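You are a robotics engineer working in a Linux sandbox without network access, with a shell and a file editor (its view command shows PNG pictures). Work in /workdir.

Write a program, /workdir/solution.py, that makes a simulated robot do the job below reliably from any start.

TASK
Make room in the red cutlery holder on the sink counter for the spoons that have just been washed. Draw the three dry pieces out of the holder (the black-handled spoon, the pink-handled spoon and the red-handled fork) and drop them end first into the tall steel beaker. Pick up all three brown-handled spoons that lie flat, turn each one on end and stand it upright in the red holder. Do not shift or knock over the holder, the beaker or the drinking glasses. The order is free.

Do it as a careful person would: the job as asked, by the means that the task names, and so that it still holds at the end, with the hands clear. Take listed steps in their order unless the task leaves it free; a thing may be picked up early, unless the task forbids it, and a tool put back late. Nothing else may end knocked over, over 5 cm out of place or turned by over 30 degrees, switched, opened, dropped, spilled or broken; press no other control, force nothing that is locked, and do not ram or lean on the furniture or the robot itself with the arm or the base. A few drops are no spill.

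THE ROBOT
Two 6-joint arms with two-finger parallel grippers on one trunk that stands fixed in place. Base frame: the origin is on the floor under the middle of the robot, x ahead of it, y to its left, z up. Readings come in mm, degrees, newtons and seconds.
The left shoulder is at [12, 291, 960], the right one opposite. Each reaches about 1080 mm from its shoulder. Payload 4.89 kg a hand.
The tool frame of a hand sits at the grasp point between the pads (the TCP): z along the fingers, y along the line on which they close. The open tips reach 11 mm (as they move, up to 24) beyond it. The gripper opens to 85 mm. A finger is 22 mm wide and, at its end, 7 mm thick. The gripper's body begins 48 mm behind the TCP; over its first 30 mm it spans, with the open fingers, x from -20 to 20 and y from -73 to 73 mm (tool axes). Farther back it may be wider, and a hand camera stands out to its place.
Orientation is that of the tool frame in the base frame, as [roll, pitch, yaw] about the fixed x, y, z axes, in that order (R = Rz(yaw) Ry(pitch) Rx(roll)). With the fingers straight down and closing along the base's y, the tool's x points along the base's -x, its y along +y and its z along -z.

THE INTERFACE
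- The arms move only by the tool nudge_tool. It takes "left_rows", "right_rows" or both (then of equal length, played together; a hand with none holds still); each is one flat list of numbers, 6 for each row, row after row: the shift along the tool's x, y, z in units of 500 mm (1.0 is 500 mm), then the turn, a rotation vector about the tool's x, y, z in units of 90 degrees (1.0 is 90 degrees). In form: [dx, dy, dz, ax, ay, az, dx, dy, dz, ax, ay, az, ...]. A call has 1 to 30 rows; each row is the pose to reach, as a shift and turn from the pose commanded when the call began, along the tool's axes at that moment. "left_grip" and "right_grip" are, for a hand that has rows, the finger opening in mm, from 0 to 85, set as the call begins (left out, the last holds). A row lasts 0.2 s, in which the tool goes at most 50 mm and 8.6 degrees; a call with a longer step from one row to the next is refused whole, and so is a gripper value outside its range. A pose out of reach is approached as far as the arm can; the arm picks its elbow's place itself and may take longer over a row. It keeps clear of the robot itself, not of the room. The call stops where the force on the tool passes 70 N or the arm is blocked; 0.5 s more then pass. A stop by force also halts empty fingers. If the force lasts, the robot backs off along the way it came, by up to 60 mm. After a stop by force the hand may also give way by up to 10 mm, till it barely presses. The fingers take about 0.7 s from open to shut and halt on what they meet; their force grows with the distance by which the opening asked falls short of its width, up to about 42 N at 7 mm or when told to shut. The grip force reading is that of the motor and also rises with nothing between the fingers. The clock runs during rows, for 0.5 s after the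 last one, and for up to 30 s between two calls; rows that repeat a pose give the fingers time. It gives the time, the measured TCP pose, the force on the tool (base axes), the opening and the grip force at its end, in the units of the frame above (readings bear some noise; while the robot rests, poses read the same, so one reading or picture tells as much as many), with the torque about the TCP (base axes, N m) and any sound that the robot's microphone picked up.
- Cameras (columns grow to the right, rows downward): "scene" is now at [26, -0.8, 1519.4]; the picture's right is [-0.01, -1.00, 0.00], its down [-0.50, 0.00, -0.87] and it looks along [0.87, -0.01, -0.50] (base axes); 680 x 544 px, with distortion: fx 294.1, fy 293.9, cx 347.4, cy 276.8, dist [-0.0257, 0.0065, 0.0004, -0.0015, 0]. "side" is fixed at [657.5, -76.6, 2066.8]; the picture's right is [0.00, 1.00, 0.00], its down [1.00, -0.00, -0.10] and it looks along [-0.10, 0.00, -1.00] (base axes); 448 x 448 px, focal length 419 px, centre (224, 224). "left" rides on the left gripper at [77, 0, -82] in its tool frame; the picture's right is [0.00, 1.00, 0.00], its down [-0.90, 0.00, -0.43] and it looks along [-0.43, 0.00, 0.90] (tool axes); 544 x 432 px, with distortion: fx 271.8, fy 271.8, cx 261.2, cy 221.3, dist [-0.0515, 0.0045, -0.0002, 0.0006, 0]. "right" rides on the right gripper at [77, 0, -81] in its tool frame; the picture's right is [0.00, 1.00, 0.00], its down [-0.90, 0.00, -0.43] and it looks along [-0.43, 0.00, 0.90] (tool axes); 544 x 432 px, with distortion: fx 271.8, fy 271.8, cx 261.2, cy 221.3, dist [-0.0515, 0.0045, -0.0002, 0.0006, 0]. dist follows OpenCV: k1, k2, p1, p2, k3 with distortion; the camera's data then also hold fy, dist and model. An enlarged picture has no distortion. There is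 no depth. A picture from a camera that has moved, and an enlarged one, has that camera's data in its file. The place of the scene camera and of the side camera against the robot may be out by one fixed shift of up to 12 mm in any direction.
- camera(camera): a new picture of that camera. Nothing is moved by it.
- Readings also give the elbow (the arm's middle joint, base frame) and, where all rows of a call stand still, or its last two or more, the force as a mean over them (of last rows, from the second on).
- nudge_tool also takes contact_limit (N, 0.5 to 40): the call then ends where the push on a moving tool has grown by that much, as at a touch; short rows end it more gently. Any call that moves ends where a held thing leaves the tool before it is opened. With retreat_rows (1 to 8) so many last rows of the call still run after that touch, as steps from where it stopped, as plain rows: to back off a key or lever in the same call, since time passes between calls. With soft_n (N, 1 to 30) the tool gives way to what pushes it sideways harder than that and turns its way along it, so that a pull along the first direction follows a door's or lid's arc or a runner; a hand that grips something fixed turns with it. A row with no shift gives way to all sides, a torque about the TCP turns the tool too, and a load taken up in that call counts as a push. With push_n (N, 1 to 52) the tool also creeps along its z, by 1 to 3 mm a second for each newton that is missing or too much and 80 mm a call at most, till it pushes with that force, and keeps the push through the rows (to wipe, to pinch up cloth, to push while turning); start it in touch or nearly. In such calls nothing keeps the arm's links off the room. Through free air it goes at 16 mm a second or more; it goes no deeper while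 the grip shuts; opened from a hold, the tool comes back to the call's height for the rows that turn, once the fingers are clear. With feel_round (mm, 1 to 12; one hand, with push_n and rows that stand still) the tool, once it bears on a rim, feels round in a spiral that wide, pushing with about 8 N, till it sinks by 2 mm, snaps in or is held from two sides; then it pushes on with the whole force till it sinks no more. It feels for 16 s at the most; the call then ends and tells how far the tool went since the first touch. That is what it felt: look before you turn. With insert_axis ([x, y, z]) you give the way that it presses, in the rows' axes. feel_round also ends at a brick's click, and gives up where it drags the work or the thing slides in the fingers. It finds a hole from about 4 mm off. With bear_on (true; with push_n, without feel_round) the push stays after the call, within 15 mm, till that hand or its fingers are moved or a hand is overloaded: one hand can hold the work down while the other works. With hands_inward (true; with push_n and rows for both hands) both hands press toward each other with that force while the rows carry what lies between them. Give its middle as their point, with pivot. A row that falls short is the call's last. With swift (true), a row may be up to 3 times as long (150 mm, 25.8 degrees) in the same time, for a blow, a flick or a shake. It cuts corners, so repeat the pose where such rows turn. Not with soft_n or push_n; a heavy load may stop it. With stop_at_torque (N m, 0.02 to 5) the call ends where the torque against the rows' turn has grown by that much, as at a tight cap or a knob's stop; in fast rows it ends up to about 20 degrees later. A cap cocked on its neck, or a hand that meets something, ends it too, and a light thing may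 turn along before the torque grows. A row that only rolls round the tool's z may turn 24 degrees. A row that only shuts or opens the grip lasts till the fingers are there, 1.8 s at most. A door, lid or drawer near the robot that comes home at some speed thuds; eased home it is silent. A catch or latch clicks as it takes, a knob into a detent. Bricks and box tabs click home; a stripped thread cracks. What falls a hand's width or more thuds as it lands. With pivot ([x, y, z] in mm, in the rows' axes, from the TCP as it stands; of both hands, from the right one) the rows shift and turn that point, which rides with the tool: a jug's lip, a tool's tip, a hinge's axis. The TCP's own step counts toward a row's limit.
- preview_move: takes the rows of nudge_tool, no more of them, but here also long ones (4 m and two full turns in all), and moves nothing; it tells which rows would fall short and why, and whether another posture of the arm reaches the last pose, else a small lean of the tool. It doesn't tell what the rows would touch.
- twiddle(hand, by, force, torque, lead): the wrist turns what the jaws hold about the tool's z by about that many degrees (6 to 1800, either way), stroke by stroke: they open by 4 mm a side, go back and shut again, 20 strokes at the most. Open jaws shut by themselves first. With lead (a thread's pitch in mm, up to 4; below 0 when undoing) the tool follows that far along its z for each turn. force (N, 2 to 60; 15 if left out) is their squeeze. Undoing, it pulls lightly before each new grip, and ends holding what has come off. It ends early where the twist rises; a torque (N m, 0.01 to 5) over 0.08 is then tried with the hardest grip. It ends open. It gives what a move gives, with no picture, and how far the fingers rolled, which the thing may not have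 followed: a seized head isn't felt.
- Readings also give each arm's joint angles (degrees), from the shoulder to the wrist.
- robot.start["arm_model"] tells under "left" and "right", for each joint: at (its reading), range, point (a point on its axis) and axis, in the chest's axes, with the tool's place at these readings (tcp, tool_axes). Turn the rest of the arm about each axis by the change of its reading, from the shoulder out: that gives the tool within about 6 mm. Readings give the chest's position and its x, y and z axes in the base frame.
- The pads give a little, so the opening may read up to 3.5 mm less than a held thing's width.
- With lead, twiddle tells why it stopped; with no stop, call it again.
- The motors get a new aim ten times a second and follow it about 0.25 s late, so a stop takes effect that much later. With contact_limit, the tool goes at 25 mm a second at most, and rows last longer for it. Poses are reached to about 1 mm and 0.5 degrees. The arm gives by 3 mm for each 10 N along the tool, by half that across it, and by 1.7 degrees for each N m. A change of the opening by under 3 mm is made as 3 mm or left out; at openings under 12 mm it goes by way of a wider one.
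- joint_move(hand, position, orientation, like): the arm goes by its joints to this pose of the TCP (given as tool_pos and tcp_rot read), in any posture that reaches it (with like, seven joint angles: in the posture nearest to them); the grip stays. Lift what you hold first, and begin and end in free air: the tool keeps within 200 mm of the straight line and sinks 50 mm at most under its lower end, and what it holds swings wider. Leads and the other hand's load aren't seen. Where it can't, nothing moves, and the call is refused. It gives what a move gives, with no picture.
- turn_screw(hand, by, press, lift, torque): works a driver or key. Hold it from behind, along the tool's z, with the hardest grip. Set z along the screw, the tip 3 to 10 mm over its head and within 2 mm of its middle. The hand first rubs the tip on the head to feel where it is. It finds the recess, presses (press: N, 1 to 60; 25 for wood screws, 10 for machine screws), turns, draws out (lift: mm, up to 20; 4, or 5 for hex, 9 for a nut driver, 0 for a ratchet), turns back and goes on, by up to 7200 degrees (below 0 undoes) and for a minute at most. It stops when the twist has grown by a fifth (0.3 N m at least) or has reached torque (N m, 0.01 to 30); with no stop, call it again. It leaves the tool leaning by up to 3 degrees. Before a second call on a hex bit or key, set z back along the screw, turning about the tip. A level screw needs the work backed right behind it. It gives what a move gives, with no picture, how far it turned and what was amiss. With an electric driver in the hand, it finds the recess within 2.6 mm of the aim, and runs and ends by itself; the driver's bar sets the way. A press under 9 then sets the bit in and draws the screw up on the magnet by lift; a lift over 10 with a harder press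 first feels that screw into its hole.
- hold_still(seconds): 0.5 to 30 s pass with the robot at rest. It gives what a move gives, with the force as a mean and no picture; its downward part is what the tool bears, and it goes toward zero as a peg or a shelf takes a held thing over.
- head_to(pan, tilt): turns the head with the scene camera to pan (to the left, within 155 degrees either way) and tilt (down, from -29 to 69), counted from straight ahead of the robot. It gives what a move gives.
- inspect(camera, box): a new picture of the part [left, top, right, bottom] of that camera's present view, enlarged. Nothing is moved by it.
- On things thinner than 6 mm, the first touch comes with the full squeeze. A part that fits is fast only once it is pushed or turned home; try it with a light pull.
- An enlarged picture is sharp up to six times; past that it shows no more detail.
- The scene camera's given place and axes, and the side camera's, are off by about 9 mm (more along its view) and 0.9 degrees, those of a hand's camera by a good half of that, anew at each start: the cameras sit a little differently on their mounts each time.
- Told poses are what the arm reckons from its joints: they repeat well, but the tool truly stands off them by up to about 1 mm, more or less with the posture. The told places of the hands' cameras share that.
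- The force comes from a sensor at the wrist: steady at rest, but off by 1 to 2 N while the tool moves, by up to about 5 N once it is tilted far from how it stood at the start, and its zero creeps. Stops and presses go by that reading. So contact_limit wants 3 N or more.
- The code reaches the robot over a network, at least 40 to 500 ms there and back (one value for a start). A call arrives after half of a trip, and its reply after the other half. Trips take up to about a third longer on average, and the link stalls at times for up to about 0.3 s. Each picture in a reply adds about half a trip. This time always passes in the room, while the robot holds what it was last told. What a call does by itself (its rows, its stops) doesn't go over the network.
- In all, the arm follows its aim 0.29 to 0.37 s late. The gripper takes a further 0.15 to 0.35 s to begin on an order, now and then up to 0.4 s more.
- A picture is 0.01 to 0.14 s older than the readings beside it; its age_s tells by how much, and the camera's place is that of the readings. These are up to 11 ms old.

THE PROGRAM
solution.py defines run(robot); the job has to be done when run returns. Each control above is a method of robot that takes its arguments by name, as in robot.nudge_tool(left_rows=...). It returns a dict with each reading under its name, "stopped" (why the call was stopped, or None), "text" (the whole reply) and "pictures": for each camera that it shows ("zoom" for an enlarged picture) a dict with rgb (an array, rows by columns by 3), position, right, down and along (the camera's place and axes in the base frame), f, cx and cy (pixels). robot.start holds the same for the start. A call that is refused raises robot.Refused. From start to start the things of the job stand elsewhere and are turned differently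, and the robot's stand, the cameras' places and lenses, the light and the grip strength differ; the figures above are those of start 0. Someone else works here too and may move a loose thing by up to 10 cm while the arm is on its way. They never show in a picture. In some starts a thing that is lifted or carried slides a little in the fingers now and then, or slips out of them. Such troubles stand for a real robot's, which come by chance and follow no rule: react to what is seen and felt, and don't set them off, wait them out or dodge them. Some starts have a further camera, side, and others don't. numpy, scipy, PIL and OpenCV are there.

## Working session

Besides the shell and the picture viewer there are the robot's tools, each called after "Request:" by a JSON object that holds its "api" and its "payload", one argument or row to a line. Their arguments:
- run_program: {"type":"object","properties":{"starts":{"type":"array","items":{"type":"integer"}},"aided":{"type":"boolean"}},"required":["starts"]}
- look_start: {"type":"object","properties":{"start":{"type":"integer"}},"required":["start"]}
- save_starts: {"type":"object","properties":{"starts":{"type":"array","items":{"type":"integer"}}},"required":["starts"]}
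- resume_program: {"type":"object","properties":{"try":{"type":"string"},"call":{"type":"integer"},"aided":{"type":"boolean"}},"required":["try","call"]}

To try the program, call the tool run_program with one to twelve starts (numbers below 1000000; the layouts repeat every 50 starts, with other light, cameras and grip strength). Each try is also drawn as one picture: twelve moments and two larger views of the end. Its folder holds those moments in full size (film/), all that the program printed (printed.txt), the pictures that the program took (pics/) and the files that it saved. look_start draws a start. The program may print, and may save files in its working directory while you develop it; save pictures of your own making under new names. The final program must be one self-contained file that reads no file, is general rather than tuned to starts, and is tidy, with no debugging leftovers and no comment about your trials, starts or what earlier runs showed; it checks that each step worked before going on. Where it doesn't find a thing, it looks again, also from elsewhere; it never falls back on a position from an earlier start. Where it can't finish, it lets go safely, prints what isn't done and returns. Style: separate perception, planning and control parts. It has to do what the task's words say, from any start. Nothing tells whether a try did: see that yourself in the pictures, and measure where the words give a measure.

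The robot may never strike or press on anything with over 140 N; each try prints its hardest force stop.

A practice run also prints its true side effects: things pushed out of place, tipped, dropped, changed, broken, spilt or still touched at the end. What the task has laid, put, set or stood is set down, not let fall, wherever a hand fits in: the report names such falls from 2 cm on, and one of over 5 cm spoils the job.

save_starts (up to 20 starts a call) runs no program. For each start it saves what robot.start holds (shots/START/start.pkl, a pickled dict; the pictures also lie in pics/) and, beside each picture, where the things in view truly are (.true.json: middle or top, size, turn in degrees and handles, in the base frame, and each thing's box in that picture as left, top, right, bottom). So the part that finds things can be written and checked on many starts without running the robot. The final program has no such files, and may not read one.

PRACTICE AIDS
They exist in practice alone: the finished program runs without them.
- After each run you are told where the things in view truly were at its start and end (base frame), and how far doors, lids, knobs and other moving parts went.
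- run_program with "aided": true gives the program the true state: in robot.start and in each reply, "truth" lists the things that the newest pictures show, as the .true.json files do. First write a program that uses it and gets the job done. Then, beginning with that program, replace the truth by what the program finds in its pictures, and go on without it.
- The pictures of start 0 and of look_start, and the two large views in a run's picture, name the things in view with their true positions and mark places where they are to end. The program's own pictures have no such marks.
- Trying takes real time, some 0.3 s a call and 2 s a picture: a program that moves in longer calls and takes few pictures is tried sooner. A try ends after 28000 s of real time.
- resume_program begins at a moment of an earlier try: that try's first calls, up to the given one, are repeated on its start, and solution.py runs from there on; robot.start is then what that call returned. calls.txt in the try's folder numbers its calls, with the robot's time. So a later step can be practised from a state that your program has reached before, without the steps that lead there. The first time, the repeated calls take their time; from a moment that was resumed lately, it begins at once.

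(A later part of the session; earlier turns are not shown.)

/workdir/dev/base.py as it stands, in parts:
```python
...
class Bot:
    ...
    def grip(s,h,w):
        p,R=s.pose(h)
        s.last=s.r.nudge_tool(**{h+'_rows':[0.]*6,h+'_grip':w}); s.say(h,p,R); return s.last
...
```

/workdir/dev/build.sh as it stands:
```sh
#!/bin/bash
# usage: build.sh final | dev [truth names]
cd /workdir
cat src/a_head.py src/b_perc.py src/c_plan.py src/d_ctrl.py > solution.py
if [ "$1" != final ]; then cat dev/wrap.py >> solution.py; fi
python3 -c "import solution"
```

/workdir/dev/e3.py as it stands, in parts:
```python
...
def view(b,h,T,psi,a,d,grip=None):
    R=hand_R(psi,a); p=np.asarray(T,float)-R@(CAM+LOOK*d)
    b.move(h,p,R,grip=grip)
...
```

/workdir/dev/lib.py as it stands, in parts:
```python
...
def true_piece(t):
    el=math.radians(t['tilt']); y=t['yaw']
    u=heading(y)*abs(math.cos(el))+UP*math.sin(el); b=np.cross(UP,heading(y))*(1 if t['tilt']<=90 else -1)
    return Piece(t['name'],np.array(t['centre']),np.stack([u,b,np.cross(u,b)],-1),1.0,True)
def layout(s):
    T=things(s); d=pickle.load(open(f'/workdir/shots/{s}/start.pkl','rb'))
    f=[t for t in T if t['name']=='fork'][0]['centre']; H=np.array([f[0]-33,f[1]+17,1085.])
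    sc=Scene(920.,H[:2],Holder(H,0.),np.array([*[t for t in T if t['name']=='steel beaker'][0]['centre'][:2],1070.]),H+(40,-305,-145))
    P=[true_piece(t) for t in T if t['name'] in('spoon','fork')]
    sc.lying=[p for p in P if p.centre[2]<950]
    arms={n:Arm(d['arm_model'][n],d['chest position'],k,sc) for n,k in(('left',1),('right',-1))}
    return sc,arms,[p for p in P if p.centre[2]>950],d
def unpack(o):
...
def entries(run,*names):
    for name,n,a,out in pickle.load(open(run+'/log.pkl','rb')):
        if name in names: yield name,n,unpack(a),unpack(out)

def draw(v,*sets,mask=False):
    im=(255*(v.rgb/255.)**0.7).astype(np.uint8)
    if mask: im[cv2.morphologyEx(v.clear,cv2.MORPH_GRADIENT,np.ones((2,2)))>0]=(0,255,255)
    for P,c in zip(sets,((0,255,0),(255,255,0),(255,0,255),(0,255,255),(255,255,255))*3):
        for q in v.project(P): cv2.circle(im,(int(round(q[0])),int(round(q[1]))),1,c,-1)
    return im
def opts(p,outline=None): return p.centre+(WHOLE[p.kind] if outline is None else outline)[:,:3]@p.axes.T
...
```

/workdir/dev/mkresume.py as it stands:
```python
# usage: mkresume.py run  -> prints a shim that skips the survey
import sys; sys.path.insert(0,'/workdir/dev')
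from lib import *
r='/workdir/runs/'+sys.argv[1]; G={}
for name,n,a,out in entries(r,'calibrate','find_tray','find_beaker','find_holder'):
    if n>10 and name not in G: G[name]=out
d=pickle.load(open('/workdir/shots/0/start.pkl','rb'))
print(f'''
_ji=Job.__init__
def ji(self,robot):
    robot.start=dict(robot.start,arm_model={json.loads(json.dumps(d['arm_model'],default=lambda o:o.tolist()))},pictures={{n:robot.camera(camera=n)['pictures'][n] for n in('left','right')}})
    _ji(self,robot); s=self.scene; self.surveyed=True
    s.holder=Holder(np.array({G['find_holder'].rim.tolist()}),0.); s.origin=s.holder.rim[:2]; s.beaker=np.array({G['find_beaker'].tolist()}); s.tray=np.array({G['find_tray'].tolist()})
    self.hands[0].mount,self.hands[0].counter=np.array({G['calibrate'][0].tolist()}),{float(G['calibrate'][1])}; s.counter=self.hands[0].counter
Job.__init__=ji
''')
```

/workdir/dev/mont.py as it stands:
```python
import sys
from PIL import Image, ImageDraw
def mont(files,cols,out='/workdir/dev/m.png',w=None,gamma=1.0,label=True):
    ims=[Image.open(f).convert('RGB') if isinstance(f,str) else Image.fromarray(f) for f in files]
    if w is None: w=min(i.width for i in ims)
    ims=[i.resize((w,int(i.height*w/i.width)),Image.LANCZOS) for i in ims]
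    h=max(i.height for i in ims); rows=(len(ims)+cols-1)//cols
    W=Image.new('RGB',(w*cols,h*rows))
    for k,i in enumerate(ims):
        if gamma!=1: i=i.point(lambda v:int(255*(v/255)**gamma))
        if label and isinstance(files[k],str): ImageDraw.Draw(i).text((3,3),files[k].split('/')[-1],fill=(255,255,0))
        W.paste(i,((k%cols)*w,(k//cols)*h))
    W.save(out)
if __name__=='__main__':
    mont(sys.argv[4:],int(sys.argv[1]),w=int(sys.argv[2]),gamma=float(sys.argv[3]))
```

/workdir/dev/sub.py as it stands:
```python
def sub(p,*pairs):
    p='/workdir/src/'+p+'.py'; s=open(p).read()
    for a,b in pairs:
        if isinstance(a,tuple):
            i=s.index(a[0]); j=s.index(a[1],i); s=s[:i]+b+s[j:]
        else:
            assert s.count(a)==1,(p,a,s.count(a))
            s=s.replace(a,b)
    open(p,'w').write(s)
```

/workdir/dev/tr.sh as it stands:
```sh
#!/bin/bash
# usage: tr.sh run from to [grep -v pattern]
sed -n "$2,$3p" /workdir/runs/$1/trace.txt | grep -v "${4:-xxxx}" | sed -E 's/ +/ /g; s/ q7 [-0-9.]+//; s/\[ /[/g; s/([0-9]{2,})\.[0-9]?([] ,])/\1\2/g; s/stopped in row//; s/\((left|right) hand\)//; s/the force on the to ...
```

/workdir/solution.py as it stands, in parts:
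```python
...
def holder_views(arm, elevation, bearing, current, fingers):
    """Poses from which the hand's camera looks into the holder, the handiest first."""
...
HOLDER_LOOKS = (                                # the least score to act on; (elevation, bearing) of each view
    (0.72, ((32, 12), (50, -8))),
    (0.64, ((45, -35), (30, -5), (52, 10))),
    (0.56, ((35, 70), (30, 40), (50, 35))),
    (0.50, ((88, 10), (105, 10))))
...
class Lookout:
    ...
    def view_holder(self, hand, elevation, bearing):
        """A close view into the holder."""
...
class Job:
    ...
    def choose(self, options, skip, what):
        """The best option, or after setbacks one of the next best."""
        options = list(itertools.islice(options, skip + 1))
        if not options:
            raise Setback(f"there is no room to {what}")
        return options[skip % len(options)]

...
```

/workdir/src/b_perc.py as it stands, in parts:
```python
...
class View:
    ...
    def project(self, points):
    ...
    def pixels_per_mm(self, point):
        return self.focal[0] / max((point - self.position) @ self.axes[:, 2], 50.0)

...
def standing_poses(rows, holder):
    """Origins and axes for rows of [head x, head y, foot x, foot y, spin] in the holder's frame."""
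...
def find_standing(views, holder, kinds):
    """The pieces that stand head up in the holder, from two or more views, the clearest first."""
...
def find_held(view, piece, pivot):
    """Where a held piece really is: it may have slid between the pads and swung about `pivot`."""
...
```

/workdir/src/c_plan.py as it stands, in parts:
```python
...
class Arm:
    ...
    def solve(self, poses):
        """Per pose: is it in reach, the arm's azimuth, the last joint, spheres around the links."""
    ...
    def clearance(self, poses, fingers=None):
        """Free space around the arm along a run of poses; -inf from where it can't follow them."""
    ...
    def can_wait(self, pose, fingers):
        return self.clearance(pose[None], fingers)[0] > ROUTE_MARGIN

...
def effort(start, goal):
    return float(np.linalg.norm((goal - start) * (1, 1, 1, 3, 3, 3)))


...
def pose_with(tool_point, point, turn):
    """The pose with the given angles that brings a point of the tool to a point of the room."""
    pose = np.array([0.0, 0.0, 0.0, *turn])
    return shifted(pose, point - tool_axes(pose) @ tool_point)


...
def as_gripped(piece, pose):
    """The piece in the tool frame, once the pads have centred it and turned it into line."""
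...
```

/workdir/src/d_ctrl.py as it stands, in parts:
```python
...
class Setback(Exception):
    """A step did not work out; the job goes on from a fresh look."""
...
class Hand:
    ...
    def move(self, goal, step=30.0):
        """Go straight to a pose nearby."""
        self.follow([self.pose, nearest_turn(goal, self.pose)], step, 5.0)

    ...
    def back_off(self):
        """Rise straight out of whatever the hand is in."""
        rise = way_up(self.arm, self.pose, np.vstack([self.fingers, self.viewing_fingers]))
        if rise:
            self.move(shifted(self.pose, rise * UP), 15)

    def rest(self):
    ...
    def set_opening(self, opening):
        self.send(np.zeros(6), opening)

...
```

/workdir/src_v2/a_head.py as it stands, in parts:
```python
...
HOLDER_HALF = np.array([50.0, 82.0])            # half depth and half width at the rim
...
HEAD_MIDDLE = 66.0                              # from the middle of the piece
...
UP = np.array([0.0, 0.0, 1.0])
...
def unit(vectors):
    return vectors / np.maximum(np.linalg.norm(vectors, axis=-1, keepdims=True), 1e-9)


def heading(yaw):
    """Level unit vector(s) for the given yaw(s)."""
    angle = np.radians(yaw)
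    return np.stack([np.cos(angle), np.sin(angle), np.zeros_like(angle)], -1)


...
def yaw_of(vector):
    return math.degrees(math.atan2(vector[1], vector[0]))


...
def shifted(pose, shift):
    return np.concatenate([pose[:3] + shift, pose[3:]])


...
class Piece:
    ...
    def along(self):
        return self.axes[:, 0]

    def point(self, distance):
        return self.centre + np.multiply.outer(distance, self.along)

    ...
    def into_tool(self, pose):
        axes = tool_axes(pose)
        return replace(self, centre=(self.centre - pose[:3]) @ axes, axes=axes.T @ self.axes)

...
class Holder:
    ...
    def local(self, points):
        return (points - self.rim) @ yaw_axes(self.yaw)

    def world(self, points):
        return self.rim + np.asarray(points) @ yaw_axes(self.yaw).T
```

```bash
cd /workdir && cat > dev/p6.py <<'E'
import sys; sys.path.insert(0,'/workdir/dev')
from sub import sub
sub('b_perc',
("""    return distinct(candidates, least_score, np.linspace(-70, 70, 8))
""","""    return distinct(candidates, least_score, overlap)
"""),
(("def distinct(","def standing_poses("),'''def overlap(piece, other):
    stations = np.linspace(-70, 70, 8)
    gaps = np.linalg.norm(piece.point(stations)[:, None] - other.point(stations), axis=-1)
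    return (gaps.min(1) < 16).mean() > 0.2


def distinct(pieces, least_score, coincide):
    """The clear pieces, less those that are only a poorer fit to the same thing."""
    kept = []
    for piece in sorted(pieces, key=lambda p: -p.score):
        if piece.score > least_score and not any(coincide(piece, other) for other in kept):
            kept.append(piece)
    return kept


'''),
("""    return distinct(candidates, 0.5, np.array([HEAD_MIDDLE]))[:len(kinds)]
""","""
    def in_line(*pair):
        heads = np.array([piece.point(HEAD_MIDDLE) for piece in pair])
        gaps = [math.dist(*view.project(heads)) / view.pixels_per_mm(heads[0]) for view in views]
        return np.mean(gaps) < 15

    return distinct(candidates, 0.5, in_line)[:len(kinds)]
"""))
sub('c_plan',
(("def way_up(","# --- Where to look"),'''def way_out(arm, pose, fingers):
    """The nearest pose above, or else above and behind, where the arm is clear of everything."""
    directions = (UP, UP - 0.5 * heading(pose[3]), UP + 0.5 * unit((arm.base - pose[:3]) * (1, 1, 0)))
    poses = (shifted(pose, rise * direction) for direction in directions for rise in range(0, 260, 20))
    return next((way for way in poses if arm.can_wait(way, fingers)), pose)


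'''),
("""    way_out = holder.world((-5, compartment""","""    foot = holder.world((-5, compartment"""),
("as_gripped(piece, grip.at), way_out, grip.at[3]","as_gripped(piece, grip.at), foot, grip.at[3]"))
sub('d_ctrl',
(("    def back_off(","    def rest("),'''    def back_off(self):
        """Rise out of whatever the hand is in."""
        pose = self.pose
        goal = way_out(self.arm, pose, np.vstack([self.fingers, self.viewing_fingers]))
        if effort(pose, goal) > 1:
            self.move(goal, 15)

'''),
("""            self.set_opening(grip.opening)
            raise""","""            self.set_opening(grip.opening)
            self.move(grip.before, 15)
            raise"""),
("Make sure that the fingers have closed on the piece; open them again if they have not.","Make sure that the fingers have closed on the piece; withdraw if they have not."))
E
python3 dev/p6.py; cat > dev/s7.py <<'E'
from lib import *
R=[r for r in sorted(glob.glob('/workdir/runs/01[3-7]_*'))+glob.glob('/workdir/runs/022*') if os.path.exists(r+'/log.pkl')]
for r in R[int(sys.argv[1])::2]:
    o=[]
    for i,(name,n,a,out) in enumerate(entries(r,'find_standing')):
        if i>4: break
        views,H,kinds=a[:3]
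        T=list({tuple(t['centre']):true_piece(t) for v in views[-1:] for t in v.truth if t['name'] in('spoon','fork') and (np.abs(H.local(np.array(t['centre']))[:2])<HOLDER_HALF).all()}.values())
        P=find_standing(views,H,kinds); o.append(f'| {len(T)}:')
        for p in P:
            d=min([np.linalg.norm(p.point(85)-t.point(85)) for t in T if t.kind==p.kind],default=99)
            o.append(f"{p.kind[0]}{p.score*100:.0f}"+('' if d<9 else f'G{np.round(H.local(p.point(85))).astype(int)}'))
    print(r[-11:],*o,flush=True)
E
(timeout 570 python3 dev/s7.py 0 > dev/o0.txt &  timeout 570 python3 dev/s7.py 1 > dev/o1.txt; wait); cat dev/o0.txt dev/o1.txt
```

```text
013_start10 | 3: s92 s87 | 2: s91 f87 | 1: f90
013_start14 | 3: s92 s86 | 2: s93 f88 | 1: f88
013_start20 | 3: s93 s85 | 2: s91 f88 | 1: f88
/013_start7 | 3: s83 s82 | 2: f85 s82 | 1: f84
014_start13 | 3: s88 s86 | 2: f90 s88 | 1: f90
014_start16 | 3: s88 s85 | 2: s91 f86 | 1: f84
/014_start3 | 3: s93 s87 | 2: s92 f88 | 1: f87
/014_start6 | 3: s87 s83 | 2: s89 f84 | 1: f86
015_start11 | 3: s90 s85 | 2: s91 f91 | 1: f88 | 0: | 0:
015_start19 | 3: s93 s85 | 2: s93 f87 | 1: f87 | 0: | 0:
/015_start9 | 3: s93 s88 | 2: s93 f90 | 1: f92 | 0: | 0:
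016_start23 | 3: s93 s85 | 2: s92 f90 | 1: f89
016_start25 | 3: s93 s85 | 2: s92 f89 | 1: f92
016_start27 | 3: s89 s84 | 2: s90 f83 | 1: f86
016_start29 | 3: s94 s86 | 2: s94 f86 | 1: f87
017_start51 | 3: s90 s86 | 2: s91 f90 | 1: f88
017_start61 | 3: s91 s88 | 3: s90 s75 | 3: s85 s69 | 2: s75 | 1: f86
017_start74 | 3: s90 s85 | 2: s90 f88 | 1: f86
017_start77 | 3: s92 s86 | 2: s92 f89 | 1: f88
013_start12 | 3: s91 s86 | 2: s92 f88 | 1: f85
013_start17 | 3: s89 s83 | 2: s89 f81 | 1: f84
/013_start5 | 3: s92 s83 | 2: s90 f85 | 1: f87
/013_start8 | 3: s91 s86 | 2: s91 f90 | 1: f91
014_start15 | 3: s90 s85 | 2: s91 f82 | 1: f85
/014_start2 | 3: s91 s87 | 3: s91 s77 | 3: s84 s70 | 2: s76 | 1: f90
/014_start4 | 3: s90 s85 | 2: s91 f88 | 1: f86
/015_start1 | 3: s88 s87 | 2: s91 f85 | 1: f84 | 0: | 0:
015_start18 | 3: s91 s85 | 2: s89 f88 | 1: f91 | 0: | 0:
015_start21 | 3: s88 s82 | 2: f90 s87 | 1: f86 | 0: | 0:
016_start22 | 3: s86 s84 | 2: f88 s87 | 1: f87
016_start24 | 3: s93 s86 | 2: s93 f90 | 2: f90 s88 | 2: f78 s77 | 1: s82
016_start26 | 3: s86 s83 | 2: s87 f82 | 1: f80
016_start28 | 3: s88 s84 | 2: s90 f87 | 1: f87
017_start50 | 3: s86 s84 | 2: f87 s85 | 1: f83
017_start59 | 3: s88 s85 | 2: s88 f84 | 1: f86
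017_start69 | 3: s90 s85 | 3: s92 f69 | 2: f67 | 2: f59 s59 | 2: s77
017_start75 | 3: s90 s88 | 3: s91 s77 | 3: s94 | 3: s94 | 3: s69
022_start75 | 3: s93 | 3: s93 | 3: s93 | 3: s90 s52 | 3: s60
```

```bash
cd /workdir && cat > dev/p7.py <<'E'
import sys; sys.path.insert(0,'/workdir/dev')
from sub import sub
sub('b_perc',
("def distinct(",'''def same_head(piece, other):
    return piece.kind == other.kind and math.dist(piece.point(HEAD_MIDDLE), other.point(HEAD_MIDDLE)) < 22


def distinct('''))
sub('d_ctrl',
("""    def view_counter(self""",'''    def view_standing(self, hand, first_look):
        """The dry pieces in the holder. Looks from further sides until all the spoons are clear."""
        scene, pieces = self.scene, []
        for least_score, angles in HOLDER_LOOKS[first_look:] + HOLDER_LOOKS[:first_look]:
            views = [self.view_holder(hand, *pair) for pair in angles
                     if holder_views(hand.arm, *pair, hand.pose, hand.viewing_fingers)]
            if len(views) > 1:
                pieces = distinct(pieces + find_standing(views, scene.holder, scene.dry), 0, same_head)
            clear = [piece.kind for piece in pieces if piece.score > least_score]
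            if clear and clear.count("spoon") >= scene.dry.count("spoon"):
                break
        return pieces

    def view_counter(self'''),
(("        least_score, angles = HOLDER_LOOKS[","        piece, grip = self.choose(drawing"),'''        pieces = self.lookout.view_standing(hand, self.tries // 2 % len(HOLDER_LOOKS))
        if not pieces:
            scene.holder_emptied = True
            return
'''),
("""        self.blank_looks = 0        # looks into the holder, one after another, that showed nothing
""",""),
("""        self.blank_looks = 0
""",""),
("# the least score to act on; (elevation, bearing) of each view","# the score of a clear sighting; elevations and bearings"))
E
python3 dev/p7.py; dev/build.sh dev; python3 dev/mkresume.py 017_start75 >> solution.py
```

```text
(no output)
```

Request:
{"api": "resume_program", "payload": {
  "try": "017_start75",
  "call": 42,
  "aided": true
}}

```text
start 75: the program ran to its end; ended at 1492 s after 439 calls; force stops 0; side effects: none; picture: runs/023_start75/film.png
truly, at the start (base frame, mm): spoon middle [841.0, 1.0, 1011.0], turned -1.0 degrees; steel beaker middle [661.0, -384.0, 995.0], turned 143.0 degrees; fork middle [873.0, 3.0, 1016.0], turned 0.0 degrees; spoon middle [854.0, 38.0, 1013.0], turned 16.0 degrees; spoon middle [759.0, 412.0, 927.0], turned 24.0 degrees; spoon middle [657.0, 81.0, 924.0], turned 176.0 degrees; spoon middle [646.0, -50.0, 924.0], turned -42.0 degrees
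truly, at the end (base frame, mm): spoon middle [659.0, -200.0, 924.0], turned -150.0 degrees; steel beaker middle [660.0, -384.0, 995.0], turned 143.0 degrees; fork middle [679.0, -404.0, 1015.0], turned -29.0 degrees; spoon middle [849.0, 58.0, 1006.0], turned 30.0 degrees; spoon middle [759.0, 412.0, 927.0], turned 24.0 degrees; cutlery holder top [848.0, 21.0, 924.0], turned -93.0 degrees; spoon middle [657.0, 81.0, 924.0], turned 176.0 degrees; spoon middle [646.0, -50.0, 924.0], turned -42.0 degrees
to a piece in the holder
Setback: a finger met something on its way to a piece in the holder
Setback: the fingers closed to 36 mm instead of 30 mm
Setback: the fingers closed to 36 mm instead of 30 mm
Setback: a finger met something on its way to a piece in the holder
Setback: a finger met something on its way to a piece in the holder
Setback: the fingers closed to 37 mm instead of 30 mm
Setback: the fingers closed to 37 mm instead of 30 mm
Setback: a finger met something on its way to a piece in the holder
Not done: a dry spoon is not in the beaker; a dry spoon is not in the beaker; a washed spoon is not in the holder; a washed spoon is not in the holder; a washed spoon is not in the holder
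```

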